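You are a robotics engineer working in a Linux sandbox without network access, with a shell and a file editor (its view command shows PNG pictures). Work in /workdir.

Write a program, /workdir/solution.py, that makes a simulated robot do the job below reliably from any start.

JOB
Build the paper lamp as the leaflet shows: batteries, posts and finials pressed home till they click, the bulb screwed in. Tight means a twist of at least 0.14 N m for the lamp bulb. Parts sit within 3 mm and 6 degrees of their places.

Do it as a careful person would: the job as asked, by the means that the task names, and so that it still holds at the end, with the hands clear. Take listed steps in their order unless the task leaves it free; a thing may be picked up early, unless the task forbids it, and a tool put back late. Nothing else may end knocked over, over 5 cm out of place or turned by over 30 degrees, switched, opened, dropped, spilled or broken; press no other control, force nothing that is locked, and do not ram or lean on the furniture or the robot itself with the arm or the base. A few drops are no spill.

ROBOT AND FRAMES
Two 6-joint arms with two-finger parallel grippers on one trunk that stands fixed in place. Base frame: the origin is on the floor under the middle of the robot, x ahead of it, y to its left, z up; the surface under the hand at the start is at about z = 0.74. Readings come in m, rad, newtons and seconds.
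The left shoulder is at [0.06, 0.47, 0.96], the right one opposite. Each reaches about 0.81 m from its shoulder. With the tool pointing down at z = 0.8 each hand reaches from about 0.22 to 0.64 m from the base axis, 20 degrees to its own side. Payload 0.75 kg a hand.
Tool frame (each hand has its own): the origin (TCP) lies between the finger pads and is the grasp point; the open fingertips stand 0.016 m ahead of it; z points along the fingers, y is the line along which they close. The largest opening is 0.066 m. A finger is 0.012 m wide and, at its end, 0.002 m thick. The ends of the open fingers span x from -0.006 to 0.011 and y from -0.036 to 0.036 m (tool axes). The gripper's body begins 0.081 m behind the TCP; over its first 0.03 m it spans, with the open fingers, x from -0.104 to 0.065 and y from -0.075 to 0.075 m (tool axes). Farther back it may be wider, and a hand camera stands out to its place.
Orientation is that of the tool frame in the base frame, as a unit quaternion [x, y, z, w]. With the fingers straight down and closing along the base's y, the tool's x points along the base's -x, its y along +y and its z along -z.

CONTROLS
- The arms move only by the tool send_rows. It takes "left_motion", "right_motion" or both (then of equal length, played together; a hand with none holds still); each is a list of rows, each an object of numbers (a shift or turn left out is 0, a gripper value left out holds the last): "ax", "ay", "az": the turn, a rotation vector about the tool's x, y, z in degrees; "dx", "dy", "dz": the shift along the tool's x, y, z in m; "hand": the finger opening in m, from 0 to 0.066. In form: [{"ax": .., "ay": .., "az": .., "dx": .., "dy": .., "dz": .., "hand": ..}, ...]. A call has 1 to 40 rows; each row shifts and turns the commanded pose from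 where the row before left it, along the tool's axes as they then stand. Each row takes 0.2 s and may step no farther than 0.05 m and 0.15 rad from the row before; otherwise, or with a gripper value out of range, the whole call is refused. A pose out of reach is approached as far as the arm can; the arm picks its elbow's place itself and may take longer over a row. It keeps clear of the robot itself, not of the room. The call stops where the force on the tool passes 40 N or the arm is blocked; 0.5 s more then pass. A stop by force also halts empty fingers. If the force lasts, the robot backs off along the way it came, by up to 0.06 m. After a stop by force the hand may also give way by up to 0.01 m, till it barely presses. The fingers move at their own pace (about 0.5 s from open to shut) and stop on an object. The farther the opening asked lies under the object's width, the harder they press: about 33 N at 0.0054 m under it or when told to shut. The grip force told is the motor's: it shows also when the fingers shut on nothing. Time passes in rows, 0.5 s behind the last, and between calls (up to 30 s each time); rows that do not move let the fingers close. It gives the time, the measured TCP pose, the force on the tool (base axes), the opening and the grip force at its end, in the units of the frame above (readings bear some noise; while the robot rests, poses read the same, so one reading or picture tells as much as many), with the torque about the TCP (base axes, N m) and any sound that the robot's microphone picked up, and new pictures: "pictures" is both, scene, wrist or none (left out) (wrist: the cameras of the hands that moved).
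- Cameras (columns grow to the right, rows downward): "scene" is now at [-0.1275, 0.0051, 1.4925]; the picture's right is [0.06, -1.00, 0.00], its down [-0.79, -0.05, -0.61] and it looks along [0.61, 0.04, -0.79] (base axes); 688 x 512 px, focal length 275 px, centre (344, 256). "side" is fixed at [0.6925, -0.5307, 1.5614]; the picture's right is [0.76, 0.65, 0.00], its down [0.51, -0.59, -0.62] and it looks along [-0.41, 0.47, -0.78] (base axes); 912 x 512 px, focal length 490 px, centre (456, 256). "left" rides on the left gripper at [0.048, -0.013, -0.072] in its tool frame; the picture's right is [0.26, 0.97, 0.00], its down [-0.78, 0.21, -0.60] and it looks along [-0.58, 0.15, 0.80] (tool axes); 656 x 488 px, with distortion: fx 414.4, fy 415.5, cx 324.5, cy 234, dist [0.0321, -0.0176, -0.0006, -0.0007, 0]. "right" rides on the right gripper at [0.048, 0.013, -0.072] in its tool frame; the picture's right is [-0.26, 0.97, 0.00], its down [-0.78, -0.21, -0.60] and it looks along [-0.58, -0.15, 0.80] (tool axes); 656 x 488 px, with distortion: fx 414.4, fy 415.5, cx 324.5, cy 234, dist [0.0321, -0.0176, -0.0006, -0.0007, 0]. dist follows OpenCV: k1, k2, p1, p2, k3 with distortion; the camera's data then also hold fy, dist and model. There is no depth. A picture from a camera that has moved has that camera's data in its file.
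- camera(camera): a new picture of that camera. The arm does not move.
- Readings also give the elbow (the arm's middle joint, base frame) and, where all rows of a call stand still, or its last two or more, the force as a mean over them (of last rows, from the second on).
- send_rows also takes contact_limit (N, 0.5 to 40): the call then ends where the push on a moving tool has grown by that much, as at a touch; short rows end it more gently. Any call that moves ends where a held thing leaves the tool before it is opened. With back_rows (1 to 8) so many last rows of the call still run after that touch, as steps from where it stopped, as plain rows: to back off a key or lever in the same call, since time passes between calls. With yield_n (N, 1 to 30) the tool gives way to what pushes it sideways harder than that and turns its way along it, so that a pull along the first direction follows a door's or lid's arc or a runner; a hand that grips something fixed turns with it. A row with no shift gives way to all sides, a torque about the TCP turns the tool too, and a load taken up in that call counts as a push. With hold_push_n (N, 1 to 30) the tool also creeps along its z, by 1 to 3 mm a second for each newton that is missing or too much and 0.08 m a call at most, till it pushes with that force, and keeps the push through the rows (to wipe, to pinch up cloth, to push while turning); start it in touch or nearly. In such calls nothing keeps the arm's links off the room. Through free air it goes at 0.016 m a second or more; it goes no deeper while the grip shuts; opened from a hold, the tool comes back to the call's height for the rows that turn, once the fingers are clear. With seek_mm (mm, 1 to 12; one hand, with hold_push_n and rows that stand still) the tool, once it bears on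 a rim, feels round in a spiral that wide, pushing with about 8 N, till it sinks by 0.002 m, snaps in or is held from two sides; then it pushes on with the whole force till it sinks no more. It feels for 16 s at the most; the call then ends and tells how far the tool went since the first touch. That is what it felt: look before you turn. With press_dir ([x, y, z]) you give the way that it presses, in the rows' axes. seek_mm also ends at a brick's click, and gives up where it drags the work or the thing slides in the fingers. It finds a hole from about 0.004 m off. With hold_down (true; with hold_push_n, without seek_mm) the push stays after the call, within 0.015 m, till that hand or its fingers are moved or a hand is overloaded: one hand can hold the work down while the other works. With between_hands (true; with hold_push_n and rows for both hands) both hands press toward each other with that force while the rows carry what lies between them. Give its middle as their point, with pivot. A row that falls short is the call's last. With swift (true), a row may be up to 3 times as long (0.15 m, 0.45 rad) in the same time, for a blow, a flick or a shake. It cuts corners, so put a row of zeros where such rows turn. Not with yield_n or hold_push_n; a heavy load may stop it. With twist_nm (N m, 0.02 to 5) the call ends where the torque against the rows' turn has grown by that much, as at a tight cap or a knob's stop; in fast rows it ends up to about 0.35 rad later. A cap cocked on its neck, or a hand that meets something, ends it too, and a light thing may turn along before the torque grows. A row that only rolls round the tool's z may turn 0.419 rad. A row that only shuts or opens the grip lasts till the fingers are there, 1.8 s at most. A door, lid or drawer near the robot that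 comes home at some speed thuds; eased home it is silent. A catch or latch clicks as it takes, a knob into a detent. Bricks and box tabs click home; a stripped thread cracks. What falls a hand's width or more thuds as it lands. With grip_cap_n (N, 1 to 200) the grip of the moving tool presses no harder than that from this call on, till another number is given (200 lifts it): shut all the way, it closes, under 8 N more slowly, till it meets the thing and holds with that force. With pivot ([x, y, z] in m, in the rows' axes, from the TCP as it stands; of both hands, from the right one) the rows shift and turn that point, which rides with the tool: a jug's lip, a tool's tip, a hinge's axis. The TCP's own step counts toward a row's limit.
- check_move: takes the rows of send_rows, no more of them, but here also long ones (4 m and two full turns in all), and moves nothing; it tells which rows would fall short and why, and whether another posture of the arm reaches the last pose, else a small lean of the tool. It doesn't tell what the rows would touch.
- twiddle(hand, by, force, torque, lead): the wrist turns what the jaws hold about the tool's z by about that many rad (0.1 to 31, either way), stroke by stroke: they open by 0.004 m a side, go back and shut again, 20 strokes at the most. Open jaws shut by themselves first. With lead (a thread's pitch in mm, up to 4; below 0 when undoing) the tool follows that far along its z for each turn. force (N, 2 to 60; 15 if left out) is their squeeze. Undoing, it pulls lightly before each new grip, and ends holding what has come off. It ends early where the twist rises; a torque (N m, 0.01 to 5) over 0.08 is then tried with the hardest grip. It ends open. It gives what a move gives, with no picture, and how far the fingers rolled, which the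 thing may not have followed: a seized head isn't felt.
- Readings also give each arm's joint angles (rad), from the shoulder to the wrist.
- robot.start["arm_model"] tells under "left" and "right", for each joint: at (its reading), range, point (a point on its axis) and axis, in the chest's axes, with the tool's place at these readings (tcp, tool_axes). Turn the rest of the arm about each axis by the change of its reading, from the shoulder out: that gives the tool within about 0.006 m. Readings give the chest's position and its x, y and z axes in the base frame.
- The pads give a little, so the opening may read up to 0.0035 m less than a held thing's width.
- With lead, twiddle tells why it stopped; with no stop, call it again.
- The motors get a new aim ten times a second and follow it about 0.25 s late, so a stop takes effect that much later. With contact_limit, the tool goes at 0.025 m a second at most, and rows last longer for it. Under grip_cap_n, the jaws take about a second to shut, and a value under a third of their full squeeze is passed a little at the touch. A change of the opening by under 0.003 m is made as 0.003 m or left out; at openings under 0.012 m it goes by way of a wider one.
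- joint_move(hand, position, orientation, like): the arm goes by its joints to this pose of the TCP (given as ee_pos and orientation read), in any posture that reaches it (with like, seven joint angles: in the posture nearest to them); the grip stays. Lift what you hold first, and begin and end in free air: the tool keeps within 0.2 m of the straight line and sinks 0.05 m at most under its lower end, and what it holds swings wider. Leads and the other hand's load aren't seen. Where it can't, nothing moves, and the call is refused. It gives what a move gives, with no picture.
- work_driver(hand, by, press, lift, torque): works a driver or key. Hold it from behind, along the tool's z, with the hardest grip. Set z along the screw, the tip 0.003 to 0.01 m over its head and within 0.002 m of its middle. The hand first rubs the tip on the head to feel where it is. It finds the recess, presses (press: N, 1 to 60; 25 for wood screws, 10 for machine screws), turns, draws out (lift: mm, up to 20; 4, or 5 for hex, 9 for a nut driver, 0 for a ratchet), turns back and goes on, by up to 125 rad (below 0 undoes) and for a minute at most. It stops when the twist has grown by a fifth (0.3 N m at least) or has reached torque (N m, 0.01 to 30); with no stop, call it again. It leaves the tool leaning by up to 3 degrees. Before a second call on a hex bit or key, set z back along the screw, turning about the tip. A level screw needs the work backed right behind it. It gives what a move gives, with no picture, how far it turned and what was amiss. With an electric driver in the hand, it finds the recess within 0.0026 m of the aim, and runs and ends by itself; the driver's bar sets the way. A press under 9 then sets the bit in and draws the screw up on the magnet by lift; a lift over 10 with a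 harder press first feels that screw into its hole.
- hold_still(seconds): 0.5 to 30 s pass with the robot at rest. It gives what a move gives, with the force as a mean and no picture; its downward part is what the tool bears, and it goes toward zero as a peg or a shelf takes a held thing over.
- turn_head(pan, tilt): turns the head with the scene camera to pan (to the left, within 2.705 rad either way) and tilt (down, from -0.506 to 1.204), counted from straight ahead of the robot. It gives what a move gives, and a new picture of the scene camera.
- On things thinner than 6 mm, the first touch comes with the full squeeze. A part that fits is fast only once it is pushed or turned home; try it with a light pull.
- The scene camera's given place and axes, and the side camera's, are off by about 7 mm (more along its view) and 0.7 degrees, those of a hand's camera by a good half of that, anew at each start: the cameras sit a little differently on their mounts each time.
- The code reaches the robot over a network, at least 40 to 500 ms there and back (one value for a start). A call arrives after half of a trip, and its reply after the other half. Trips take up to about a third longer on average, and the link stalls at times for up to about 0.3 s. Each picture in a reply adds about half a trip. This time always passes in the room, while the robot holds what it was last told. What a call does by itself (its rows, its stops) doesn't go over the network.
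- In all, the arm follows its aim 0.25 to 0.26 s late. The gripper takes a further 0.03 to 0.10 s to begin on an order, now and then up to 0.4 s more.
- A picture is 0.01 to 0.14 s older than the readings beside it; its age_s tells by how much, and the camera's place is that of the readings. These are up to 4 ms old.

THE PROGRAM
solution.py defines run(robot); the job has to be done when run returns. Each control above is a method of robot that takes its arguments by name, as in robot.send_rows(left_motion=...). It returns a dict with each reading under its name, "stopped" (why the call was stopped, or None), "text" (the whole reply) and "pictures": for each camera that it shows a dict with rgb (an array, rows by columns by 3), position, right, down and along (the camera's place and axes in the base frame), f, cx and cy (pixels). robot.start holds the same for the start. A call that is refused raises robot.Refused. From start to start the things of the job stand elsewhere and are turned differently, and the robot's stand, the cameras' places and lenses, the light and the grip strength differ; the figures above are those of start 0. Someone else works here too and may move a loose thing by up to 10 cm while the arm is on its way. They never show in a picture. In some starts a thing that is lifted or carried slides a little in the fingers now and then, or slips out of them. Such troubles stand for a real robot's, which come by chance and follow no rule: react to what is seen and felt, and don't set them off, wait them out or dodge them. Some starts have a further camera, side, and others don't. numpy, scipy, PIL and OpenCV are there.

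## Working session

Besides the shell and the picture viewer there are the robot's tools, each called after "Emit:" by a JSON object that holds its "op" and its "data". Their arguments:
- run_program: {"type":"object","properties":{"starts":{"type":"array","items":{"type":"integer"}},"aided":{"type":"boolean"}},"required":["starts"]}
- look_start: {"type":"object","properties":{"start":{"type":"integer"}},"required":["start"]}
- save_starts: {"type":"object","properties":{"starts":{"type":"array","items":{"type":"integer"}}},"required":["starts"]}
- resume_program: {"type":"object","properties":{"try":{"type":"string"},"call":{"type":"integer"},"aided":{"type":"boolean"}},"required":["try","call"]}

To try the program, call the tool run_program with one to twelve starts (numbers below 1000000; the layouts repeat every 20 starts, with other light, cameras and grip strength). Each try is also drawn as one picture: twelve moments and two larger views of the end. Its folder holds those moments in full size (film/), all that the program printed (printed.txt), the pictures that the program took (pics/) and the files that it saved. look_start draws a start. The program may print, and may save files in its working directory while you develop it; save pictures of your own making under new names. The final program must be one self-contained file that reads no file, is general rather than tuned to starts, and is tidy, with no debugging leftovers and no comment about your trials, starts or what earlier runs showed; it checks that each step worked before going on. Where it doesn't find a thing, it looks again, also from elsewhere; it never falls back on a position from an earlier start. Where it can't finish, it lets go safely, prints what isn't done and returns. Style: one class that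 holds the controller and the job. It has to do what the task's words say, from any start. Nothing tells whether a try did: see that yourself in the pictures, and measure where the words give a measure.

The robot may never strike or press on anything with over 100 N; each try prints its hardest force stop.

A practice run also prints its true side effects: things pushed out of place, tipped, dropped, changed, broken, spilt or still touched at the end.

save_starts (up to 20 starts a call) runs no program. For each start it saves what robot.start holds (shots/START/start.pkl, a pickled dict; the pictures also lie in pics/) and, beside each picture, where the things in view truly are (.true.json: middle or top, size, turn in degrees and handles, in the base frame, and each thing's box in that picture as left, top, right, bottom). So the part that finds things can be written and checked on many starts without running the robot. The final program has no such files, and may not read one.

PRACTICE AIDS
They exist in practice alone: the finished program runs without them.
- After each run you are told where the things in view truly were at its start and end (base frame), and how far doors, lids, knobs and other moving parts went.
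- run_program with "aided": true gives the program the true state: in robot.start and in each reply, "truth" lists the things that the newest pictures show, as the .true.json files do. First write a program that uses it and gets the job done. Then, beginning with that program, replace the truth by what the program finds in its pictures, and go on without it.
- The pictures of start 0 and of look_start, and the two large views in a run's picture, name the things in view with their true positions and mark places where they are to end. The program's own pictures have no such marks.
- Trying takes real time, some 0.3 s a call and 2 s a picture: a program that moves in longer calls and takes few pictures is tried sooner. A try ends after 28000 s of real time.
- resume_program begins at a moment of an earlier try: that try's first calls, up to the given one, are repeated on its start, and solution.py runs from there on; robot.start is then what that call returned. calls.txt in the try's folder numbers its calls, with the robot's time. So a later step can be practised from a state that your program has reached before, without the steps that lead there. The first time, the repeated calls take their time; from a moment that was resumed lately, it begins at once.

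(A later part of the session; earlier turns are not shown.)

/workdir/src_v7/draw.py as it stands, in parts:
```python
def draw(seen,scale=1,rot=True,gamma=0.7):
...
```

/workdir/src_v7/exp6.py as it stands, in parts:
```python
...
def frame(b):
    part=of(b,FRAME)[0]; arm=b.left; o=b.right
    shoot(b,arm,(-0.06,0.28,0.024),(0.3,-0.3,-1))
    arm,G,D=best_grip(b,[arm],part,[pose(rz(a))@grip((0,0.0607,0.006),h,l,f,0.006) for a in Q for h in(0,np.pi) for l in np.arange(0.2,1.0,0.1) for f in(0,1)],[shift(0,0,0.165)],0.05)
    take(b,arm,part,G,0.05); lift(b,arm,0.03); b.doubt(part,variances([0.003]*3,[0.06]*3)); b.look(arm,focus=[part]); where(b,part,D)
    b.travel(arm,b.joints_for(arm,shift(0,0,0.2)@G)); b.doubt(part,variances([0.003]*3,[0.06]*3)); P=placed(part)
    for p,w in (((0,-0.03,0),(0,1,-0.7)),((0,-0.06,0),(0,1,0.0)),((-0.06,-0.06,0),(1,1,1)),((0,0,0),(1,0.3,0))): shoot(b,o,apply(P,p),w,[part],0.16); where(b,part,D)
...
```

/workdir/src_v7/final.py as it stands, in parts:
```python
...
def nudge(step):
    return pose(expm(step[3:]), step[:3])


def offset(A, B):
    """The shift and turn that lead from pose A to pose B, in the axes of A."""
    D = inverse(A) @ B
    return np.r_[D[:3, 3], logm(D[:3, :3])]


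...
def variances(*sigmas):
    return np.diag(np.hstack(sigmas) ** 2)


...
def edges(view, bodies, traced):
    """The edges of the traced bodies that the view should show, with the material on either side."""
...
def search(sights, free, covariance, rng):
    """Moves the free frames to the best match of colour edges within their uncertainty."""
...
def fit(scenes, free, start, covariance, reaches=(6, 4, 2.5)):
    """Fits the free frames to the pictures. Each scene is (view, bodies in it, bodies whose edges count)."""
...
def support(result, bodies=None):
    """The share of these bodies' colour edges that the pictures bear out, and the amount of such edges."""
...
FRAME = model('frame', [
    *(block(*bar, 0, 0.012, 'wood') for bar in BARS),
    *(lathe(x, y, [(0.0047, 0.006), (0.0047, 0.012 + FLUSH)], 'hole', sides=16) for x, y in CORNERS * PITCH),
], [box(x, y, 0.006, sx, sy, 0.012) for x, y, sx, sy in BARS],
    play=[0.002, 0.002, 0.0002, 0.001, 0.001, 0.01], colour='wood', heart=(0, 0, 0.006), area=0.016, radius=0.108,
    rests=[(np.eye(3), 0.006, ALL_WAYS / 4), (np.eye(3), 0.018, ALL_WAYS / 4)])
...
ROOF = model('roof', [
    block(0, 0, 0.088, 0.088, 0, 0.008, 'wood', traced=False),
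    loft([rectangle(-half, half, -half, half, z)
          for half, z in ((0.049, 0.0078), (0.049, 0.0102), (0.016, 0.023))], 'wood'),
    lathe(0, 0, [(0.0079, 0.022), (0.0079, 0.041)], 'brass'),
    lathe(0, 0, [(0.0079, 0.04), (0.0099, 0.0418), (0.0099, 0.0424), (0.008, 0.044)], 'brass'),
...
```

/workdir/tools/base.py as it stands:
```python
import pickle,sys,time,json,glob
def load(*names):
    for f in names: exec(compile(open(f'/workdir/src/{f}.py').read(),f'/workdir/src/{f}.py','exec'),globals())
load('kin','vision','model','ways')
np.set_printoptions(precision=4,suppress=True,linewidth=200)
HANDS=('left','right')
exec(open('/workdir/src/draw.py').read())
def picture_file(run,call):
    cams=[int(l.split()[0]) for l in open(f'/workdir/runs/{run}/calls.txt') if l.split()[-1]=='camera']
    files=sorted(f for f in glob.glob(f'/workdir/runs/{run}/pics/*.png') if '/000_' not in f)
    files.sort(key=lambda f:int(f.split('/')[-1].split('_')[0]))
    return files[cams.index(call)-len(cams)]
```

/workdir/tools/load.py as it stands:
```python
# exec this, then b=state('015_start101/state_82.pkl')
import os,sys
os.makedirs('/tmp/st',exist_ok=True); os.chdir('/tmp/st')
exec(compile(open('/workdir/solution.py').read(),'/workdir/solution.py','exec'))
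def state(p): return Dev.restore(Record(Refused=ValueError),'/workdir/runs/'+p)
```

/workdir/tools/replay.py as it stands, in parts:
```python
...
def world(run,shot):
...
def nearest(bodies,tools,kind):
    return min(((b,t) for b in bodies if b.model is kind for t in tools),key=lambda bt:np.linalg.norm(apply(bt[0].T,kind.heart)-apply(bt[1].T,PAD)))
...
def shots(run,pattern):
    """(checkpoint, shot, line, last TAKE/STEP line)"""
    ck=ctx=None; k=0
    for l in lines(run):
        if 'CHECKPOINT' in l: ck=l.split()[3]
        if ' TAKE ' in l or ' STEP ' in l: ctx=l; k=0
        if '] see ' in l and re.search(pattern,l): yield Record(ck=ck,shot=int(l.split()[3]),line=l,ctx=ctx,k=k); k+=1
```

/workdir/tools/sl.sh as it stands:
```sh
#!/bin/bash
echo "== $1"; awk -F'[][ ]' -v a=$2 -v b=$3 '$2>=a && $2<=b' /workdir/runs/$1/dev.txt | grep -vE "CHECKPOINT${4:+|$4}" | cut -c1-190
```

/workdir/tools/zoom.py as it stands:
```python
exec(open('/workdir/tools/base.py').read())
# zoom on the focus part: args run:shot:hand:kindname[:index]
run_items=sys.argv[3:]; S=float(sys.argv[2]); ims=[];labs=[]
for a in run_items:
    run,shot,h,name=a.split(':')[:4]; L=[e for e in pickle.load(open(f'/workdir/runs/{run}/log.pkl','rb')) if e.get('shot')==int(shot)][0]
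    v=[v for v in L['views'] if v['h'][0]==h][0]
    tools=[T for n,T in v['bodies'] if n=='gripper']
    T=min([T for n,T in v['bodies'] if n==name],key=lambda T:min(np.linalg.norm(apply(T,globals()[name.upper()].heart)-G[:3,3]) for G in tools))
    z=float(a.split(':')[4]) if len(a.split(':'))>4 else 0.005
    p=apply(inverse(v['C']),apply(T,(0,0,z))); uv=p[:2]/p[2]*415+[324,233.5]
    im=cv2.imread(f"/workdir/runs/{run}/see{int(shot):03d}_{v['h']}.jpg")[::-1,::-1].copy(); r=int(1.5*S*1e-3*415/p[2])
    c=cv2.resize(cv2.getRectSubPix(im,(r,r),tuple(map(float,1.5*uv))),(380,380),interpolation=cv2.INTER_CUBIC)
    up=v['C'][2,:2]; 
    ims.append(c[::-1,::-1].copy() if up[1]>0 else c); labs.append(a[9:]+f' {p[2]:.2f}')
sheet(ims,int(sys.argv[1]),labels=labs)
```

```bash
cd /workdir; tools/sl.sh 026_start409 885 975 "rival" | cut -c1-165; python3 tools/zoom.py 4 150 026_start409:221:l:roof 026_start409:221:r:roof 026_start409:223:l:roof 026_start409:223:r:roof 026_start409:225:l:roof 026_start409:225:r:roof 026_start409:226:l:roof 026_start409:226:r:roof
```

```text
== 026_start409
[885 1397] see 219 r [0.1, 0.1, 0.1, -0.3, 0.2, 0.1] 0.91/248 roof 0.96/208 [0.1, -0.2, 0.0, -0.3, -0.5, 0.3]
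[887 1399] at part right [ 0.1842 -0.2786 -1.0564]
[888 1400] closed 0.0189
[889 1402] lift 0.015 [-1.1927 -1.3614 13.4318] [10.7, 11.0, -11.0]
[890 1403] lift 0.03 [-1.6652 -2.0223 27.6457] [0.0, -1.2, -10.1]
[891 1403] see 220 r [0.0, 0.0, 0.0, -0.1, 0.0, 0.2] 0.84/253 roof 0.89/195 [-0.9, 0.7, -0.2, -0.3, -2.0, -2.9]
[891 1403] STEP put_in right 2.11 0
[897 1421] see 221 l [0.3, 0.2, -0.4, -0.4, 0.0, -0.7] r [-0.2, -0.2, -0.0, 0.8, -0.2, -0.4] 0.63/1182 roof 0.44/170 [3.3, -2.0, -1.8, -52.2, -91.9, -0.2]
[897 1421] base share 0.9531 28.98
[897 1421] misfit roof [ 2.  -3.5 26.4] [-51. -93.  -2.]
[900 1424] see 222 l [0.1, -0.2, 0.1, 0.3, 0.0, -0.1] r [-0.1, 0.1, -0.1, 0.1, -0.2, -0.1] 0.63/1073 roof 0.48/176 [-0.0, -0.0, 0.0, -0.6, -0.5, -0.5]
[900 1424] misfit roof [-1.8 -0.2 13. ] [ 5.  5. -3.]
[903 1426] see 223 l [0.1, -0.2, 0.0, -0.0, -0.1, -0.1] r [0.1, 0.0, 0.0, 0.3, -0.0, 0.0] 0.63/1088 roof 0.47/178 [-0.0, -0.0, 0.0, 0.2, 0.3, -0.4]
[903 1426] misfit roof [ 0.1  0.3 14.2] [ 5. -3.  1.]
[906 1430] see 224 l [-0.1, -0.1, -0.0, -0.1, -0.1, -0.3] r [-0.1, 0.0, 0.0, 0.1, 0.1, 0.1] 0.55/961 roof 0.56/94 [-0.0, 0.0, 0.1, -0.4, -1.3, -0.0]
[906 1430] misfit roof [ 1.6 -0.6  7.4] [-8. -8.  6.]
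[907 1433] pressed 5 [10.4, 9.2, 13.7] [-0.1, 0.19, 0.18] False
[910 1434] see 225 l [0.0, -0.1, -0.1, -0.3, 0.0, -0.2] r [-0.1, -0.0, 0.0, 0.3, -0.1, 0.1] 0.58/952 roof 0.60/89 [-0.2, 0.1, 0.1, 2.6, 3.9, -0.1]
[910 1434] misfit roof [ 1.5 -0.5  7.1] [-7. -8.  6.]
[910 1434] RETRY
[913 1436] see 226 l [0.0, -0.1, -0.1, -0.1, -0.0, -0.1] r [0.0, -0.0, 0.0, 0.2, -0.2, 0.2] 0.62/1053 roof 0.38/145 [1.2, -0.7, -0.0, -15.4, -26.5, -0.2]
[913 1436] misfit roof [ 2.  -0.5 11.5] [-19. -29.   8.]
[916 1438] see 227 l [-0.0, -0.0, -0.0, -0.0, -0.2, -0.1] r [-0.1, -0.1, -0.1, 0.2, -0.5, 0.0] 0.61/1082 roof 0.45/175 [-0.5, 0.3, 0.4, 6.2, 12.1, -0.8]
[916 1438] misfit roof [-1.4  0.7 15. ] [ 9. 13.  1.]
[919 1441] see 228 l [-0.0, -0.0, -0.0, -0.0, -0.1, -0.1] r [0.0, -0.1, -0.0, 0.1, -0.1, 0.0] 0.61/1060 roof 0.47/173 [-0.0, -0.0, 0.1, -0.3, 0.7, -0.5]
[919 1441] misfit roof [ 0.  -0.4 12.6] [1. 3. 2.]
[922 1444] see 229 l [-0.1, -0.1, -0.0, 0.0, -0.1, 0.0] r [-0.1, 0.0, -0.0, 0.1, -0.0, 0.3] 0.55/1008 roof 0.48/105 [-0.2, 0.2, 0.0, 1.3, 1.5, -0.2]
[922 1444] misfit roof [ 0.1 -1.2  7.8] [-5. -7. 10.]
[923 1448] pressed 5 [6.8, 8.2, 12.0] [-0.32, 0.04, 0.14] False
[926 1448] see 230 l [0.0, 0.0, -0.0, -0.2, 0.1, -0.1] r [-0.0, -0.0, 0.1, 0.3, 0.0, 0.5] 0.62/929 roof 0.60/79 [-0.2, 0.2, 0.2, 4.5, 7.4, -0.1]
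[926 1448] misfit roof [-0.5  0.2  6.6] [-2.  6. 23.]
[927 1452] pressed 9 [8.6, 8.6, 19.7] [-0.06, 0.18, 0.15] False
[930 1452] see 231 l [0.0, 0.1, -0.0, -0.2, 0.1, -0.2] r [-0.1, -0.0, -0.0, 0.4, -0.1, 0.2] 0.62/929 roof 0.64/83 [0.1, -0.1, 0.2, 0.8, 0.8, -0.1]
[930 1452] misfit roof [-0.7 -0.2  6.2] [-3.  9. 25.]
[930 1452] RETRY
[933 1454] see 232 l [0.0, 0.0, -0.0, -0.1, 0.1, 0.0] r [0.0, 0.0, 0.0, 0.1, -0.1, 0.0] 0.60/1083 roof 0.47/175 [-1.8, 1.0, -0.1, 25.5, 44.7, -0.9]
[933 1454] misfit roof [-1.8 -0.8 15.1] [15. 51. 26.]
[936 1457] see 233 l [0.1, -0.0, 0.0, 0.1, 0.0, 0.0] r [0.1, 0.2, 0.0, 0.3, -0.6, 0.2] 0.59/1087 roof 0.43/175 [-0.1, 0.1, -0.0, 1.8, 2.8, -0.6]
[936 1457] misfit roof [-0.4 -0.2 13.7] [3. 2. 1.]
[939 1461] see 234 l [0.0, -0.1, -0.0, 0.1, 0.0, -0.1] r [-0.1, 0.0, 0.0, 0.2, -0.1, 0.3] 0.56/974 roof 0.50/93 [-0.2, 0.2, -0.1, 3.9, 6.7, 0.2]
[939 1461] misfit roof [ 0.  -1.   7.4] [-7.  2.  5.]
[940 1464] pressed 5 [-2.3, -0.9, 8.9] [0.17, -0.4, 0.01] False
[943 1465] see 235 l [0.0, 0.1, -0.0, 0.0, 0.0, -0.2] r [-0.1, -0.1, -0.0, 0.4, -0.2, 0.3] 0.62/948 roof 0.57/80 [-0.2, 0.1, 0.1, 2.6, 4.6, -0.2]
[943 1465] misfit roof [-1.2 -0.2  6.7] [-9. 13. 21.]
[943 1465] RETRY
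[946 1467] see 236 l [0.0, 0.0, -0.0, -0.2, -0.0, 0.0] r [0.1, -0.0, -0.1, 0.3, 0.2, -0.2] 0.59/1127 roof 0.48/185 [-0.7, 0.4, -0.0, 9.9, 17.1, -0.4]
[946 1467] misfit roof [-2.  -0.9 16. ] [-2. 33. 23.]
[949 1469] see 237 l [0.0, 0.0, -0.0, -0.1, 0.0, 0.0] r [0.0, -0.0, -0.0, 0.3, -0.0, -0.2] 0.60/1103 roof 0.46/171 [-0.0, 0.0, -0.0, 0.4, 1.2, -0.3]
[949 1469] misfit roof [-0.9 -1.3 15.1] [ 4.  1. -1.]
[952 1472] see 238 l [0.0, -0.0, -0.0, 0.0, -0.0, 0.0] r [0.2, 0.0, 0.1, 0.1, 0.1, 0.0] 0.61/1108 roof 0.47/179 [0.0, -0.0, 0.0, 0.0, 0.4, -0.5]
[952 1472] misfit roof [-1.4 -0.9 14. ] [-0. -2. -5.]
[955 1476] see 239 l [0.0, -0.0, -0.1, -0.1, 0.0, -0.0] r [0.0, 0.1, -0.0, 0.2, 0.1, 0.1] 0.61/975 roof 0.46/93 [0.1, -0.1, -0.1, -1.7, -3.3, -0.3]
[955 1476] misfit roof [ 1.5 -0.2  7. ] [ -7. -14.  -4.]
[956 1479] pressed 5 [15.2, 12.2, 14.5] [-0.1, 0.18, 0.28] False
[959 1480] see 240 l [0.1, -0.0, -0.1, -0.0, -0.1, -0.3] r [-0.1, 0.1, -0.1, 0.2, -0.2, 0.2] 0.60/989 roof 0.41/99 [0.2, -0.1, -0.0, -2.7, -4.9, -0.1]
[959 1480] misfit roof [ 2.3 -1.   6.7] [-15. -22.  -7.]
[959 1480] RETRY
[962 1482] see 241 l [-0.0, 0.0, -0.1, 0.0, 0.0, -0.2] r [-0.1, -0.1, 0.1, 0.0, -0.2, -0.3] 0.58/1116 roof 0.40/180 [-0.6, 0.4, -0.2, 9.4, 16.9, -0.6]
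[962 1482] misfit roof [ 1.2 -1.7 13.1] [-6. -0. -8.]
[965 1485] see 242 l [0.0, -0.0, 0.0, -0.1, 0.1, 0.0] r [0.0, 0.0, 0.0, 0.1, -0.1, -0.1] 0.59/1119 roof 0.43/180 [-0.1, 0.1, 0.0, 0.9, 2.0, -0.4]
[965 1485] misfit roof [-0.1  0.3 15.5] [ 5. -0.  2.]
[968 1489] see 243 l [0.1, -0.1, -0.1, -0.1, -0.0, -0.1] r [-0.1, 0.1, -0.0, 0.2, -0.1, 0.3] 0.59/992 roof 0.37/122 [1.7, -1.0, 0.4, -28.1, -50.2, -0.3]
[968 1489] misfit roof [ 2.9 -3.7  5.9] [-42. -55.  -1.]
[968 1489] RETRY
[971 1491] see 244 l [-0.0, 0.0, -0.0, -0.1, 0.0, -0.0] r [0.0, -0.0, -0.0, 0.2, -0.1, -0.2] 0.61/1105 roof 0.48/136 [0.6, -0.4, 0.4, -9.6, -17.1, -0.0]
[971 1491] SETBACK the roof does not go in
[971 1491] misfit roof [ 3.5 -5.  15.7] [-52. -66.  -0.]
[971 1491] STEP put_in right -1.832 0
```

View /workdir/v/a.png

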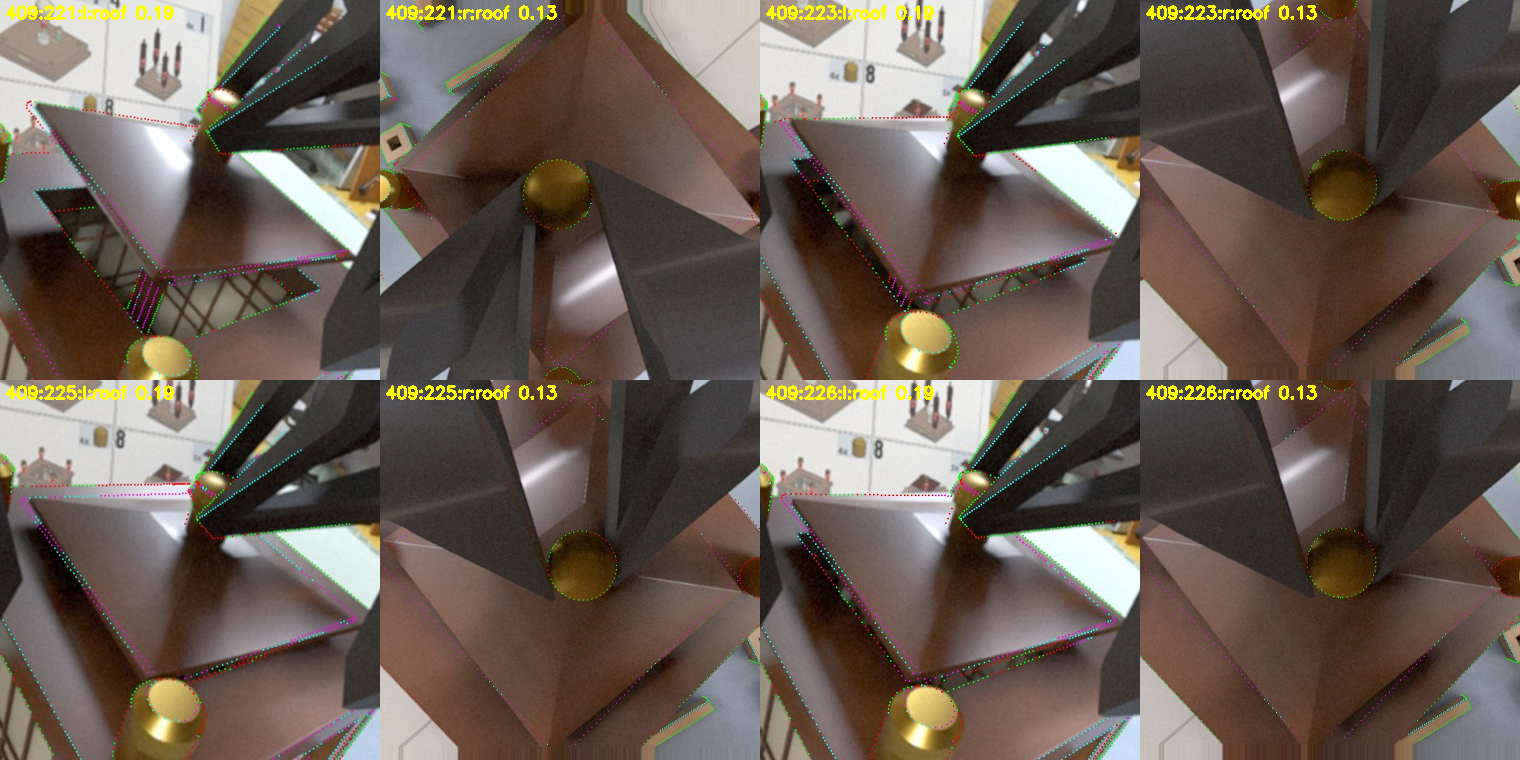

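```bash
cd /workdir; cat > /tmp/a3.py <<'E'
import glob,re,numpy as np
def nums(s): return np.array([float(x) for x in re.findall(r'-?\d+\.?\d*(?:e-?\d+)?',s)])
for f in sorted(glob.glob('/workdir/runs/02[0-26]_*/dev.txt')):
    L=open(f).read().split('\n'); k=[i for i,l in enumerate(L) if 'TAKE roof' in l]
    if not k: continue
    L=L[k[0]:]; seq=[]; sh=[]
    for l in L:
        if 'misfit roof' in l:
            v=nums(l.split('misfit roof')[1]); s=f'({v[0]:.1f},{v[1]:.1f},{v[2]:.0f},y{v[5]:.0f})'
            if v[2]<9 and (not seq or seq[-1]!=s): seq.append(s)
        if 'RETRY' in l: seq.append('R')
        if 'SETBACK' in l: seq.append('S')
        m=re.search(r'roof (\d\.\d\d)/',l)
        if m: sh.append(float(m.group(1)))
    print(f.split('/')[-2],'retries',seq.count('R'),'share %.2f'%np.median(sh[3:]),' '.join(seq[:2]),'...',' '.join(seq[-3:]))
E
python3 /tmp/a3.py
```

```text
020_start140 retries 0 share 0.56 (-0.5,1.1,7,y9) (-0.4,0.9,6,y9) ... (-0.4,0.9,6,y9) (0.3,0.1,1,y3) (0.1,0.4,1,y7)
020_start145 retries 0 share 0.73 (-0.1,-0.0,5,y-0) (-1.2,0.1,1,y-2) ... (-0.1,-0.0,5,y-0) (-1.2,0.1,1,y-2) (-1.5,0.3,1,y-2)
020_start147 retries 0 share 0.66 (0.2,-0.3,1,y-5) (0.0,-0.6,1,y-3) ... (0.2,-0.3,1,y-5) (0.0,-0.6,1,y-3)
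020_start153 retries 1 share 0.54 (-3.1,-2.0,6,y3) R ... (-1.0,-1.5,1,y6) (-1.5,-1.9,0,y6) (-1.6,-1.5,0,y6)
020_start197 retries 0 share 0.71 (2.4,0.5,5,y0) (1.6,-0.0,1,y1) ... (1.6,-0.0,1,y1) (1.5,-0.1,1,y1) (1.5,-0.9,1,y-1)
022_start203 retries 0 share 0.60 (1.3,0.6,1,y1) (0.5,0.2,1,y1) ... (1.3,0.6,1,y1) (0.5,0.2,1,y1)
022_start206 retries 0 share 0.66 (1.8,-1.2,5,y-2) (0.7,-0.6,0,y0) ... (1.8,-1.2,5,y-2) (0.7,-0.6,0,y0) (0.5,-0.4,0,y-5)
022_start208 retries 0 share 0.48 (1.4,-0.5,4,y-5) (1.6,1.9,1,y-9) ... (1.4,-0.5,4,y-5) (1.6,1.9,1,y-9) (1.3,2.2,0,y-10)
022_start209 retries 4 share 0.52 (2.4,-4.3,8,y-6) R ... (0.8,0.8,2,y2) (0.7,1.1,1,y6) (0.7,1.4,1,y3)
022_start210 retries 0 share 0.71 (1.3,0.2,3,y-6) (0.3,0.3,1,y-11) ... (1.3,0.2,3,y-6) (0.3,0.3,1,y-11) (0.2,0.4,1,y-14)
022_start211 retries 0 share 0.74 (1.6,-0.3,2,y-3) (1.5,0.0,1,y-1) ... (1.6,-0.2,1,y-5) (1.3,0.7,1,y-11) (1.2,0.8,1,y-9)
022_start212 retries 0 share 0.53 (-0.0,0.2,1,y4) (-0.2,-0.1,0,y3) ... (-0.0,0.2,1,y4) (-0.2,-0.1,0,y3)
022_start214 retries 0 share 0.55 (-0.5,0.8,1,y5) (-0.7,0.7,-3,y2) ... (-0.5,0.8,1,y5) (-0.7,0.7,-3,y2)
022_start216 retries 0 share 0.64 (0.9,0.9,1,y0) (0.9,0.9,1,y-1) ... (0.9,0.9,1,y0) (0.9,0.9,1,y-1) (0.8,0.8,0,y2)
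022_start217 retries 0 share 0.67 (1.5,-0.9,1,y-4) (1.3,-0.9,1,y-8) ... (1.5,-0.9,1,y-4) (1.3,-0.9,1,y-8) (1.0,-0.6,1,y-0)
022_start218 retries 0 share 0.62 (-0.3,0.9,2,y-2) (-0.6,1.4,1,y1) ... (-0.3,0.9,2,y-2) (-0.6,1.4,1,y1) (-0.5,1.5,1,y5)
026_start406 retries 0 share 0.64 (1.8,-0.4,1,y-1) (1.7,-0.3,1,y2) ... (1.8,-0.4,1,y-1) (1.7,-0.3,1,y2)
026_start408 retries 0 share 0.50 (-0.4,-0.6,1,y5) (-0.1,-0.3,1,y4) ... (-0.4,-0.6,1,y5) (-0.1,-0.3,1,y4) (-0.4,1.2,0,y3)
026_start409 retries 15 share 0.50 (1.6,-0.6,7,y6) (1.5,-0.5,7,y6) ... (0.5,-0.5,5,y-0) (-0.2,-1.5,1,y6) (-0.1,-1.6,0,y-4)
026_start410 retries 0 share 0.70 (0.0,-0.5,1,y5) (-0.0,-0.5,1,y1) ... (0.0,-0.5,1,y5) (-0.0,-0.5,1,y1)
026_start411 retries 0 share 0.66 (0.7,-1.7,2,y-2) (0.8,-1.4,1,y-0) ... (0.8,-1.4,1,y-0) (0.5,-1.4,1,y-0) (0.5,-1.3,1,y1)
026_start412 retries 0 share 0.58 (0.8,0.4,1,y-3) (1.1,0.7,1,y-0) ... (0.8,0.4,1,y-3) (1.1,0.7,1,y-0)
026_start416 retries 0 share 0.55 (3.9,-1.2,5,y-27) (-0.0,0.1,1,y-0) ... (-0.4,0.2,2,y-4) (-1.2,0.1,0,y-1) (-0.9,-0.2,0,y-7)
026_start417 retries 0 share 0.74 (-0.4,0.0,1,y-3) (-0.4,0.1,0,y-3) ... (-0.4,0.0,1,y-3) (-0.4,0.1,0,y-3)
026_start423 retries 0 share 0.56 (0.7,-1.1,1,y-2) (0.6,-1.3,1,y-1) ... (0.7,-1.1,1,y-2) (0.6,-1.3,1,y-1)
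026_start427 retries 0 share 0.66 S (1.5,0.8,1,y-4) ... S (1.5,0.8,1,y-4) (1.7,0.8,1,y-3)
026_start434 retries 15 share 0.42 (1.8,-0.4,7,y3) (2.5,-1.0,7,y14) ... S (1.1,-1.1,1,y3) (0.9,-1.2,1,y0)
026_start442 retries 0 share 0.55 (-0.8,0.3,1,y2) (-0.5,-0.1,-4,y0) ... (-0.8,0.3,1,y2) (-0.5,-0.1,-4,y0)
```

```bash
cd /workdir; cat src/vision.py | sed -n 95,343p
```

```text
    rgb = picture['rgb'].astype(np.float32)
    K = np.array([[picture['f'], 0, picture['cx']], [0, picture.get('fy', picture['f']), picture['cy']], [0, 0, 1]])
    K[:2, 2] -= 0.5
    if 'dist' in picture:
        distortion = np.asarray(picture['dist'], float)
        maps = cv2.initUndistortRectifyMap(K, distortion, None, K, rgb.shape[1::-1], cv2.CV_32FC1)
        rgb = cv2.remap(rgb, *maps, cv2.INTER_CUBIC, borderMode=cv2.BORDER_REPLICATE).clip(0, 255)
    r, g, b = np.log(cv2.GaussianBlur(rgb, (0, 0), 0.9) + 6).transpose(2, 0, 1)
    return Record(rgb=rgb, tone=np.dstack([r - b, g - (r + b) / 2, (r + g + b) / 3]), camera=camera,
                  f=K.diagonal()[:2].copy(), centre=K[:2, 2], size=np.array(rgb.shape[1::-1]))


def pixels(view, points):
    """Pixel places of points that are given in the camera's frame."""
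    return points[..., :2] / np.maximum(points[..., 2:], 1e-4) * view.f + view.centre


def cast(view, bodies, uv):
    """Depth, material, face normal and body number of what the model shows at these pixels."""
    rays = np.c_[(uv - view.centre) / view.f, np.ones(len(uv))]
    depth, material = np.full(len(uv), 9.0), np.zeros(len(uv), int)
    normal, owner = np.zeros((len(uv), 3)), np.full(len(uv), -1)
    to_camera = inverse(placed(view.camera))
    u, v = uv[:, 0].copy(), uv[:, 1].copy()
    for number, body in enumerate(bodies):
        T = to_camera @ placed(body)
        for solid in body.model.solids:
            corners = apply(T, solid.corners)
            if corners[:, 2].max() < 0.005:
                continue
            if corners[:, 2].min() < 0.005:
                near = np.arange(len(uv))
            else:
                outline = pixels(view, corners)
                low, high = outline.min(0), outline.max(0)
                if (high < 0).any() or (low > view.size).any():
                    continue
                near = np.flatnonzero((u >= low[0]) & (u <= high[0]) & (v >= low[1]) & (v <= high[1]))
            if not len(near):
                continue
            n = solid.planes[:, :3] @ T[:3, :3].T
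            slope = rays[near] @ n.T
            reach = (n @ T[:3, 3] - solid.planes[:, 3]) / np.where(np.abs(slope) < 1e-12, 1e-12, slope)
            entries = np.where(slope < 0, reach, -9.0)
            face = entries.argmax(1)
            entry = entries[np.arange(len(near)), face]
            hit = (entry < np.where(slope < 0, 9.0, reach).min(1)) & (entry > 0) & (entry < depth[near])
            near = near[hit]
            depth[near], material[near], normal[near], owner[near] = entry[hit], solid.material, n[face[hit]], number
    return depth, material, normal, owner


def edges(view, bodies, traced):
    """The edges of the traced bodies that the view should show, with the material on either side."""
    to_camera = inverse(placed(view.camera))
    found = [[np.zeros(0, int), *(np.zeros((0, size)) for size in (3, 3, 2, 2))]]
    for number, body in enumerate(bodies):
        if not among(body, traced):
            continue
        T, model = to_camera @ placed(body), body.model
        front = model.faces @ np.r_[inverse(T)[:3, 3], 1] > 0
        index = np.flatnonzero((front[:, 0] != front[:, 1]) | (front[:, 0] & model.crease))
        points = apply(T, model.points[index])
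        uv = pixels(view, points)
        along = pixels(view, points + model.steps[index] @ T[:3, :3].T) - uv
        keep = (points[:, 2] > 0.02) & (uv > 5).all(1) & (uv < view.size - 6).all(1) & (np.hypot(*along.T) > 0.25)
        found.append([a[keep] for a in (np.full(len(index), number), model.points[index], points, uv, along)])
    body, local, points, uv, along = (np.concatenate(part) for part in zip(*found))
    length = np.hypot(*along.T)
    normal = np.c_[-along[:, 1], along[:, 0]] / length[:, None]
    shifts = (0, 1.5, -1.5, 3.5, -3.5)
    depth, material, face, owner = (a.reshape(len(shifts), len(uv), *a.shape[1:]) for a in
                                    cast(view, bodies, np.vstack([uv + s * normal for s in shifts])))
    z = points[:, 2]
    bend = (face[1] * face[2]).sum(1) < 0.75
    differs = material[1] != material[2]
    hidden = (owner[1:] != body) & (depth[1:] < z - 0.012)
    keep = (depth[0] > z - 0.0008) & ~hidden.any(0) & (differs | bend | (np.abs(depth[1] - depth[2]) > 0.008))
    keep &= (owner[1] == body) | (owner[2] == body)
    wide = (material[3] == material[1]) & (material[4] == material[2])
    weight = np.minimum(length / 4, 1.0) * np.where(differs, 1.0, 0.4) * np.where(wide, 1.0, 0.5)
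    gap = COLOUR[material[1]] - COLOUR[material[2]]
    probe = gap / (SPREAD[material[1]] ** 2 + SPREAD[material[2]] ** 2)
    probe /= np.maximum((probe * gap).sum(1), 1e-9)[:, None]
    blind = (material[1:3] == MATERIAL['any']).any(0)
    return Record(view=view, bodies=bodies, body=body[keep], local=local[keep], normal=normal[keep],
                  weight=weight[keep], probe=probe[keep], differs=differs[keep], blind=blind[keep])


def project(seen, free):
    """Where the edge points fall in the picture, and how they move with each free frame."""
    view = seen.view
    world = np.zeros((len(seen.body), 3))
    for number in np.unique(seen.body):
        world[seen.body == number] = apply(placed(seen.bodies[number]), seen.local[seen.body == number])
    C = placed(view.camera)
    points = apply(inverse(C), world)
    z = np.maximum(points[:, 2], 1e-3)
    lens = (C[:3, :2].T[None] - (points[:, :2] / z[:, None])[:, :, None] * C[:3, 2]) * (view.f / z[:, None])[:, :, None]
    J = np.zeros((len(z), 2, 6 * len(free)))
    for k, frame in enumerate(free):
        sign = np.array([rides_on(b, frame) for b in seen.bodies], float)[seen.body] - rides_on(view.camera, frame)
        F = placed(frame)
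        J[:, :, 6 * k:6 * k + 3] = lens @ F[:3, :3]
        J[:, :, 6 * k + 3:6 * k + 6] = np.cross((world - F[:3, 3])[:, None], lens) @ F[:3, :3]
        J[:, :, 6 * k:6 * k + 6] *= sign[:, None, None]
    return pixels(view, points), J


def sample(image, uv):
    """The image at any array of pixel places."""
    flat = uv.reshape(-1, 2).astype(np.float32)
    rows = np.pad(flat, ((0, -len(flat) % 1024), (0, 0))).reshape(-1, 1024, 2)
    if not len(flat):
        return np.zeros(uv.shape[:-1] + image.shape[2:], np.float32)
    values = cv2.remap(image, rows, None, cv2.INTER_LINEAR, borderMode=cv2.BORDER_REPLICATE)
    return values.reshape(-1, *image.shape[2:])[:len(flat)].reshape(uv.shape[:-1] + image.shape[2:])


def contrast(tone, uv, seen, pick, reach):
    """How much of the expected change of colour is there across the picked edges at these places, up to 1."""
    change = sample(tone, uv + reach * seen.normal[pick]) - sample(tone, uv - reach * seen.normal[pick])
    expected = (change * seen.probe[pick]).sum(-1)
    return np.clip(np.where(seen.blind[pick], 0.7 * np.abs(expected).clip(0, 0.8), expected), -0.3, 0.8) / 0.8


def match(seen, uv, reach):
    """For each edge point the offsets along its normal of the three best edges nearby, and their merit."""
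    t = np.arange(-reach - 2.5, reach + 2.6, 0.5)
    line = uv[:, None] + t[None, :, None] * seen.normal[:, None]
    side = np.c_[seen.normal[:, 1], -seen.normal[:, 0]][:, None] * 1.2
    rgb = sum(sample(seen.view.rgb, line + k * side) for k in (-1, 0, 1)) / 3
    tone = sample(seen.view.tone, line)
    slope = np.linalg.norm(rgb[:, 3:] + rgb[:, 2:-1] - rgb[:, 1:-2] - rgb[:, :-3], axis=2)
    slope = (slope[:, 1:] + slope[:, :-1])[:, 2:-2] / 4
    level = rgb[:, 4:-4].mean(2)
    agree = ((tone[:, 8:] - tone[:, :-8]) * seen.probe[:, None]).sum(2)
    merit = np.clip((slope - 2.5) / (0.1 * level + 5), 0, 1)
    merit *= np.where(seen.differs[:, None], np.clip((agree - 0.08) / 0.35, 0.6 * seen.blind[:, None], 1), 0.8)
    before, here, after = slope[:, :-2], slope[:, 1:-1], slope[:, 2:]
    merit = merit[:, 1:-1] * ((here > before) & (here >= after))
    merit *= np.sqrt(np.minimum(here / (0.6 * (here * (merit > 0)).max(1, keepdims=True) + 1e-6), 1))
    place = t[5:-5] + 0.25 * (before - after) / np.minimum(before - 2 * here + after, -1e-6)
    best = np.argsort(-merit, 1)[:, :3]
    return np.take_along_axis(np.where(merit > 0, place, 0), best, 1), np.take_along_axis(merit, best, 1)


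def search(sights, free, covariance, rng):
    """Moves the free frames to the best match of colour edges within their uncertainty."""
    parts = []
    for seen in sights:
        pick = np.flatnonzero(seen.differs)
        uv, J = project(seen, free)
        pick = pick[np.abs(J[pick]).sum((1, 2)) > 0]
        if len(pick):
            pick = rng.choice(pick, min(len(pick), 350), replace=False, p=seen.weight[pick] / seen.weight[pick].sum())
            parts.append((seen, pick, uv[pick], J[pick]))
    if not parts:
        return
    root = np.linalg.cholesky(covariance)
    moves = np.concatenate([J @ root for *_, J in parts])
    strength, axes = np.linalg.eigh(np.einsum('nia,nib->ab', moves, moves) / len(moves))
    size = np.sqrt(np.maximum(strength, 1e-9))
    best, width = np.zeros((1, len(size))), np.ones(len(size)) * 1.3
    for blur in (9.0, 5.0, 3.0, 2.0, 1.5):
        if blur > 2 and size.max() < 0.8 * blur:
            continue
        trials = np.vstack([best, best[rng.integers(len(best), size=500)] + rng.normal(size=(500, len(size))) * width])
        score = -0.003 * (trials ** 2).sum(1)
        for seen, pick, uv, J in parts:
            tone = cv2.GaussianBlur(seen.view.tone, (0, 0), blur / 2)
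            places = uv + (trials @ (J @ root @ axes).reshape(-1, len(size)).T).reshape(len(trials), -1, 2)
            score += contrast(tone, places, seen, pick, blur).sum(1) / len(moves)
        best, width = trials[np.argsort(-score)[:6]], np.minimum(0.6 * blur / size, 0.5)
    step = root @ axes @ best[0]
    for k, frame in enumerate(free):
        frame.T = frame.T @ nudge(step[6 * k:6 * k + 6])


def fit(scenes, free, start, covariance, reaches=(6, 4, 2.5)):
    """Fits the free frames to the pictures. Each scene is (view, bodies in it, bodies whose edges count)."""
    prior = np.linalg.inv(covariance)
    for turn, reach in enumerate(reaches):
        if turn != 1:
            sights = [edges(*scene) for scene in scenes]
        terms = []
        for seen in sights:
            uv, J = project(seen, free)
            terms.append((np.einsum('ni,nia->na', seen.normal, J), *match(seen, uv, reach), seen.weight))
        A, place, merit, weight = (np.concatenate(part) for part in zip(*terms))
        drift = np.concatenate([offset(T, frame.T) for T, frame in zip(start, free)])
        step, every = np.zeros(len(drift)), np.arange(len(A))
        for scale in np.geomspace(reach * 0.6, max(reach * 0.25, 0.7), 8):
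            error = place - (A @ step)[:, None]
            trust = merit / (1 + (error / scale) ** 2) ** 2
            choice = trust.argmax(1)
            w = weight * trust[every, choice] * 0.25
            information = (A.T * w) @ A + prior
            step = np.linalg.solve(information, (A.T * w) @ place[every, choice] - prior @ drift)
        for k, frame in enumerate(free):
            frame.T = frame.T @ nudge(step[6 * k:6 * k + 6])
    good = merit[every, choice] * (np.abs(place[every, choice] - A @ step) < 1.3)
    for seen, part in zip(sights, np.split(good, np.cumsum([len(s.body) for s in sights])[:-1])):
        seen.good = part
    return Record(sights=sights, covariance=np.linalg.inv(information))


def support(result, bodies=None):
    """The share of these bodies' colour edges that the pictures bear out, and the amount of such edges."""
    total = found = 0.0
    for seen in result.sights:
        chosen = np.array([bodies is None or among(body, bodies) for body in seen.bodies])[seen.body]
        weight = seen.weight * chosen * seen.differs
        total, found = total + weight.sum(), found + weight @ seen.good
    return found / max(total, 1e-9), total


def unlikeness(view, uv):
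    """How badly the colour at these pixels suits each material."""
    strays = (sample(view.tone, uv)[..., None, :] - view.balance - COLOUR) / SPREAD
    return (strays ** 2).sum(-1) / 2 + np.log(SPREAD).sum(1)


def surround(view, bodies, spot, radius):
    """The pixels round a spot, with what the model shows there so far."""
    middle = apply(inverse(placed(view.camera)), spot)
    steps = np.linspace(-1, 1, 56) * radius / middle[2] * view.f[0] * np.linalg.norm(middle) / middle[2]
    uv = pixels(view, middle) + np.stack(np.meshgrid(steps, steps), -1).reshape(-1, 2)
    depth, material, _, _ = cast(view, bodies, uv)
    depth[(uv < 0).any(1) | (uv > view.size - 1).any(1)] = 0
    cost = unlikeness(view, uv)
    cost = np.minimum(cost - cost.min(1, keepdims=True), 4) / 4
    return Record(view=view, uv=uv, depth=depth, cost=cost, plain=cost[np.arange(len(uv)), material])


def explains(patch, body):
    """How many pixels of a patch a further body explains, less those against it; how many show it; how many could."""
    depth, material, _, owner = cast(patch.view, [body], patch.uv)
    shown = np.flatnonzero(depth < patch.depth)
    return (patch.plain[shown] - patch.cost[shown, material[shown]]).sum(), len(shown), (owner == 0).sum()


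def climb(merit, x, steps):
    """The best place near x by a search along the axes with shrinking steps."""
    best = merit(x)
    for scale in (1, 1, 1, 0.5, 0.5, 0.25):
        for step in np.diag(steps * scale)[steps > 0]:
            best, x = max([(best, x)] + [(merit(y), y) for y in (x + step, x - step)], key=lambda pair: pair[0])
    return x
```

```bash
cd /workdir; cat src/draw.py; grep -n "def overlay" -A22 src/dev.py; cat > /tmp/a4.py <<'E'
exec(open('/workdir/tools/replay.py').read())
exec(open('/workdir/src/draw.py').read())
rng=np.random.default_rng(0)
for run,shot in [('026_start409',221),('026_start409',223),('026_start409',225),('026_start434',242),('026_start434',244),('026_start434',246)]:
    views,bodies,tools=world(run,shot); roof,tool=nearest(bodies,tools,ROOF); frame=[b for b in bodies if b.model is FRAME][0]
    T0=roof.T.copy(); scenes=[(v,v.bodies,[roof]) for v in views]
    r=fit(scenes,[roof],[T0],variances([1e-5]*3,[1e-4]*3)); print(run,shot,'as logged',np.round(support(r,[roof]),2),'rel frame',(offset(frame.T,T0)[:3]*1e3).round(1))
    out=[]
    for k in range(12):
        roof.T=T0@nudge(rng.normal(0,[.0015]*3+[.03]*3)); cov=variances([0.004]*3,[0.08]*3)
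        r=fit(scenes,[roof],[T0],cov,reaches=(8,6,4,2.5)); s,a=support(r,[roof]); out.append((s,a,(offset(T0,roof.T)*1e3).round(1),[round(float((x.weight*x.differs)@x.good/max((x.weight*x.differs).sum(),1e-9)),2) for x in r.sights]))
    for o in sorted(out,key=lambda o:-o[0])[:3]: print('   ',round(o[0],2),round(o[1]),*o[2:])
E
python3 /tmp/a4.py
```

```text
def draw(seen,scale=1,rot=True,gamma=0.7):
    im=(255*(seen.view.rgb[...,::-1]/255.)**gamma).astype('u1').copy()
    im=cv2.resize(im,None,fx=scale,fy=scale,interpolation=cv2.INTER_CUBIC if scale>1 else cv2.INTER_AREA)
    uv,_=project(seen,[]); good=getattr(seen,'good',np.zeros(len(uv)))
    for (u,v),g,d in zip((uv+0.5)*scale-0.5,good,seen.differs):
        c=((0,255,0) if d else (255,255,0)) if g>0.3 else ((0,0,255) if d else (255,0,255))
        iu,iv=int(round(u)),int(round(v))
        if 0<=iu<im.shape[1]-1 and 0<=iv<im.shape[0]-1: im[iv:iv+1+(scale>1.2),iu:iu+1+(scale>1.2)]=c
    return im[::-1,::-1].copy() if rot else im
def sheet(ims,cols,name='/workdir/v/a.png',labels=None):
    H=max(i.shape[0] for i in ims);W=max(i.shape[1] for i in ims)
    ims=[cv2.copyMakeBorder(i,0,H-i.shape[0],0,W-i.shape[1],0) for i in ims]
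    for im,l in zip(ims,labels or []): cv2.putText(im,str(l),(5,18),0,0.55,(0,255,255),2)
    while len(ims)%cols: ims.append(np.zeros_like(ims[0]))
    cv2.imwrite(name,np.vstack([np.hstack(ims[i:i+cols]) for i in range(0,len(ims),cols)]))
026_start409 221 as logged [  0.44 170.47] rel frame [ 3.4  2.8 30.5]
    0.58 164 [ -0.5   0.8   0.   18.3   9.1 -92.5] [0.58, 0.58]
    0.58 164 [ -0.5   0.8   0.   18.1   9.4 -92.7] [0.59, 0.56]
    0.58 165 [ -0.5   0.8   0.   18.3   9.  -92.4] [0.58, 0.56]
026_start409 223 as logged [  0.49 178.66] rel frame [-0.4  1.  18.4]
    0.62 137 [ -0.4   0.8  -0.   16.4  12.1 -91.6] [0.63, 0.61]
    0.62 135 [ -0.4   0.8  -0.   16.4  12.2 -91.6] [0.63, 0.61]
    0.62 135 [ -0.4   0.8  -0.   16.3  12.2 -91.6] [0.63, 0.61]
026_start409 225 as logged [ 0.58 92.37] rel frame [ 0.4  2.3 11.3]
    0.62 78 [  0.    1.2  -0.1  27.4   1.5 -86.9] [0.48, 0.69]
    0.62 79 [  0.    1.2  -0.   27.2   1.5 -86.8] [0.48, 0.69]
    0.62 78 [  0.    1.2  -0.   27.3   1.5 -86.9] [0.47, 0.68]
026_start434 242 as logged [  0.44 208.51] rel frame [ 4.4 -0.6 27.4]
    0.6 209 [  0.2   0.1   0.    1.9  -3.4 -74.6] [0.71, 0.53]
    0.59 210 [  0.2   0.1   0.    1.9  -3.3 -74.6] [0.71, 0.53]
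    0.59 209 [  0.2   0.1   0.    1.9  -3.4 -74.6] [0.71, 0.52]
026_start434 244 as logged [  0.46 155.91] rel frame [ 2.4 -1.  11.4]
    0.64 147 [  0.    0.2  -0.1  -0.4  -0.8 -73.4] [0.79, 0.57]
    0.64 148 [  0.    0.1  -0.1  -0.1  -0.8 -72.9] [0.78, 0.58]
    0.64 148 [  0.    0.1  -0.1  -0.   -0.7 -72.9] [0.78, 0.58]
026_start434 246 as logged [  0.36 205.26] rel frame [ 4.1 -1.4 17.4]
    0.58 207 [  0.4   0.2   0.   -4.3 -11.1 -77.9] [0.66, 0.54]
    0.58 207 [  0.4   0.2   0.   -4.4 -11.2 -77.9] [0.66, 0.54]
    0.57 207 [  0.4   0.2   0.   -4.4 -11.2 -77.9] [0.66, 0.53]
```

```bash
cd /workdir; cat > /tmp/a5.py <<'E'
exec(open('/workdir/tools/replay.py').read())
rng=np.random.default_rng(0)
for run in sys.argv[1:]:
    out=[]
    for s in list(shots(run,' roof \d'))[:12]:
        if 'STEP put_in' not in (s.ctx or ''): continue
        views,bodies,tools=world(run,s.shot); roof,tool=nearest(bodies,tools,ROOF)
        T0=roof.T.copy(); scenes=[(v,v.bodies,[roof]) for v in views]
        s0=support(fit(scenes,[roof],[T0],variances([1e-5]*3,[1e-4]*3)),[roof])[0]
        cov=variances([0.001]*3,[0.01,0.01,0.04]); roof.T=T0.copy()
        search([edges(*sc) for sc in scenes],[roof],cov,rng)
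        r=fit(scenes,[roof],[T0],cov); out.append(f'{s0:.2f}>{support(r,[roof])[0]:.2f}:{offset(T0,roof.T)[5]*1e3:.0f}±{r.covariance[5,5]**.5*1e3:.0f}')
    print(run,*out[:7])
E
ls runs | grep -E "^02[26]_" | xargs -P 6 -n 2 env OMP_NUM_THREADS=1 OPENBLAS_NUM_THREADS=1 python3 /tmp/a5.py 2>&1 | sort
```

```text
  for s in list(shots(run,' roof \d'))[:12]:
  for s in list(shots(run,' roof \d'))[:12]:
  for s in list(shots(run,' roof \d'))[:12]:
  for s in list(shots(run,' roof \d'))[:12]:
  for s in list(shots(run,' roof \d'))[:12]:
  for s in list(shots(run,' roof \d'))[:12]:
  for s in list(shots(run,' roof \d'))[:12]:
  for s in list(shots(run,' roof \d'))[:12]:
  for s in list(shots(run,' roof \d'))[:12]:
  for s in list(shots(run,' roof \d'))[:12]:
  for s in list(shots(run,' roof \d'))[:12]:
  for s in list(shots(run,' roof \d'))[:12]:
/tmp/a5.py:5: SyntaxWarning: invalid escape sequence '\d'
/tmp/a5.py:5: SyntaxWarning: invalid escape sequence '\d'
/tmp/a5.py:5: SyntaxWarning: invalid escape sequence '\d'
/tmp/a5.py:5: SyntaxWarning: invalid escape sequence '\d'
/tmp/a5.py:5: SyntaxWarning: invalid escape sequence '\d'
/tmp/a5.py:5: SyntaxWarning: invalid escape sequence '\d'
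/tmp/a5.py:5: SyntaxWarning: invalid escape sequence '\d'
/tmp/a5.py:5: SyntaxWarning: invalid escape sequence '\d'
/tmp/a5.py:5: SyntaxWarning: invalid escape sequence '\d'
/tmp/a5.py:5: SyntaxWarning: invalid escape sequence '\d'
/tmp/a5.py:5: SyntaxWarning: invalid escape sequence '\d'
/tmp/a5.py:5: SyntaxWarning: invalid escape sequence '\d'
022_start203 0.69>0.68:0±4 0.60>0.62:-0±4 0.66>0.67:-0±4 0.38>0.37:2±7 0.54>0.53:2±11
022_start206 0.56>0.59:3±4 0.71>0.71:-1±4 0.75>0.75:1±4 0.63>0.68:1±6 0.64>0.64:-4±14 0.59>0.58:-2±13
022_start208 0.59>0.69:22±4 0.58>0.66:25±4 0.50>0.55:24±4 0.39>0.40:17±10 0.45>0.47:3±11
022_start209 0.49>0.74:-49±4 0.51>0.69:-48±4 0.52>0.75:-47±4 0.50>0.62:-45±4 0.55>0.73:-44±4 0.50>0.68:-43±4 0.52>0.70:-42±4
022_start210 0.54>0.55:2±4 0.74>0.74:1±4 0.72>0.72:-0±10 0.70>0.70:2±12 0.59>0.58:2±11
022_start211 0.75>0.80:-1±3 0.70>0.76:-1±4 0.78>0.79:1±11 0.76>0.76:1±12 0.76>0.76:2±11 0.72>0.76:4±12 0.72>0.72:2±10
022_start212 0.58>0.56:-2±6 0.53>0.54:-2±6 0.51>0.51:-1±8 0.44>0.49:1±40 0.59>0.60:1±9
022_start214 0.54>0.54:-1±5 0.61>0.59:-1±6 0.55>0.57:-4±9 0.42>0.37:0±40
022_start216 0.63>0.65:6±4 0.59>0.59:6±4 0.72>0.72:3±13 0.71>0.71:6±12 0.61>0.62:2±11
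022_start217 0.66>0.66:1±4 0.63>0.64:1±5 0.66>0.66:-1±4 0.68>0.70:2±10 0.74>0.75:5±10 0.66>0.66:1±9
022_start218 0.68>0.66:2±5 0.68>0.68:1±5 0.66>0.66:3±5 0.58>0.55:0±7 0.55>0.55:4±10 0.57>0.59:1±9
026_start406 0.59>0.59:1±6 0.62>0.63:2±6 0.61>0.61:2±6 0.63>0.62:7±13 0.67>0.66:-0±8
026_start408 0.64>0.64:-0±5 0.54>0.55:-1±6 0.46>0.46:2±11 0.50>0.50:1±10 0.49>0.49:0±8
026_start409 0.44>0.56:-85±5 0.49>0.66:-86±5 0.49>0.64:-87±4 0.56>0.50:-85±5 0.58>0.61:-77±6 0.39>0.43:-56±6 0.44>0.53:-63±7
026_start410 0.73>0.72:0±3 0.71>0.69:1±4 0.73>0.72:-2±11 0.29>0.27:-0±40 0.55>0.56:1±11
026_start411 0.72>0.72:-0±4 0.63>0.62:-0±4 0.59>0.59:4±10 0.71>0.68:2±10 0.68>0.67:1±10 0.63>0.63:1±10
026_start412 0.56>0.56:-1±5 0.63>0.64:1±5 0.60>0.62:1±5 0.51>0.51:2±8 0.39>0.49:-1±40 0.61>0.61:-0±8
026_start416 0.57>0.63:-13±6 0.65>0.64:-12±5 0.50>0.52:-12±7 0.56>0.51:-10±6 0.48>0.47:-13±9 0.38>0.59:-9±10 0.60>0.59:-5±10
026_start417 0.75>0.75:-0±3 0.72>0.70:-0±3 0.81>0.83:-5±13 0.69>0.69:-3±11
026_start423 0.64>0.65:-1±4 0.61>0.59:0±4 0.42>0.45:-0±8 0.52>0.53:1±8
026_start427 0.07>0.06:25±24 0.08>0.08:8±30 0.24>0.29:11±20 0.07>0.61:293±7 0.71>0.71:-1±4
026_start434 0.44>0.60:-72±6 0.38>0.59:-73±6 0.46>0.64:-70±7 0.45>0.61:-72±7 0.36>0.60:-75±6 0.34>0.58:-79±6 0.51>0.63:-76±7
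026_start442 0.58>0.58:1±6 0.63>0.66:-1±5 0.52>0.54:-0±8 0.41>0.42:0±40
```

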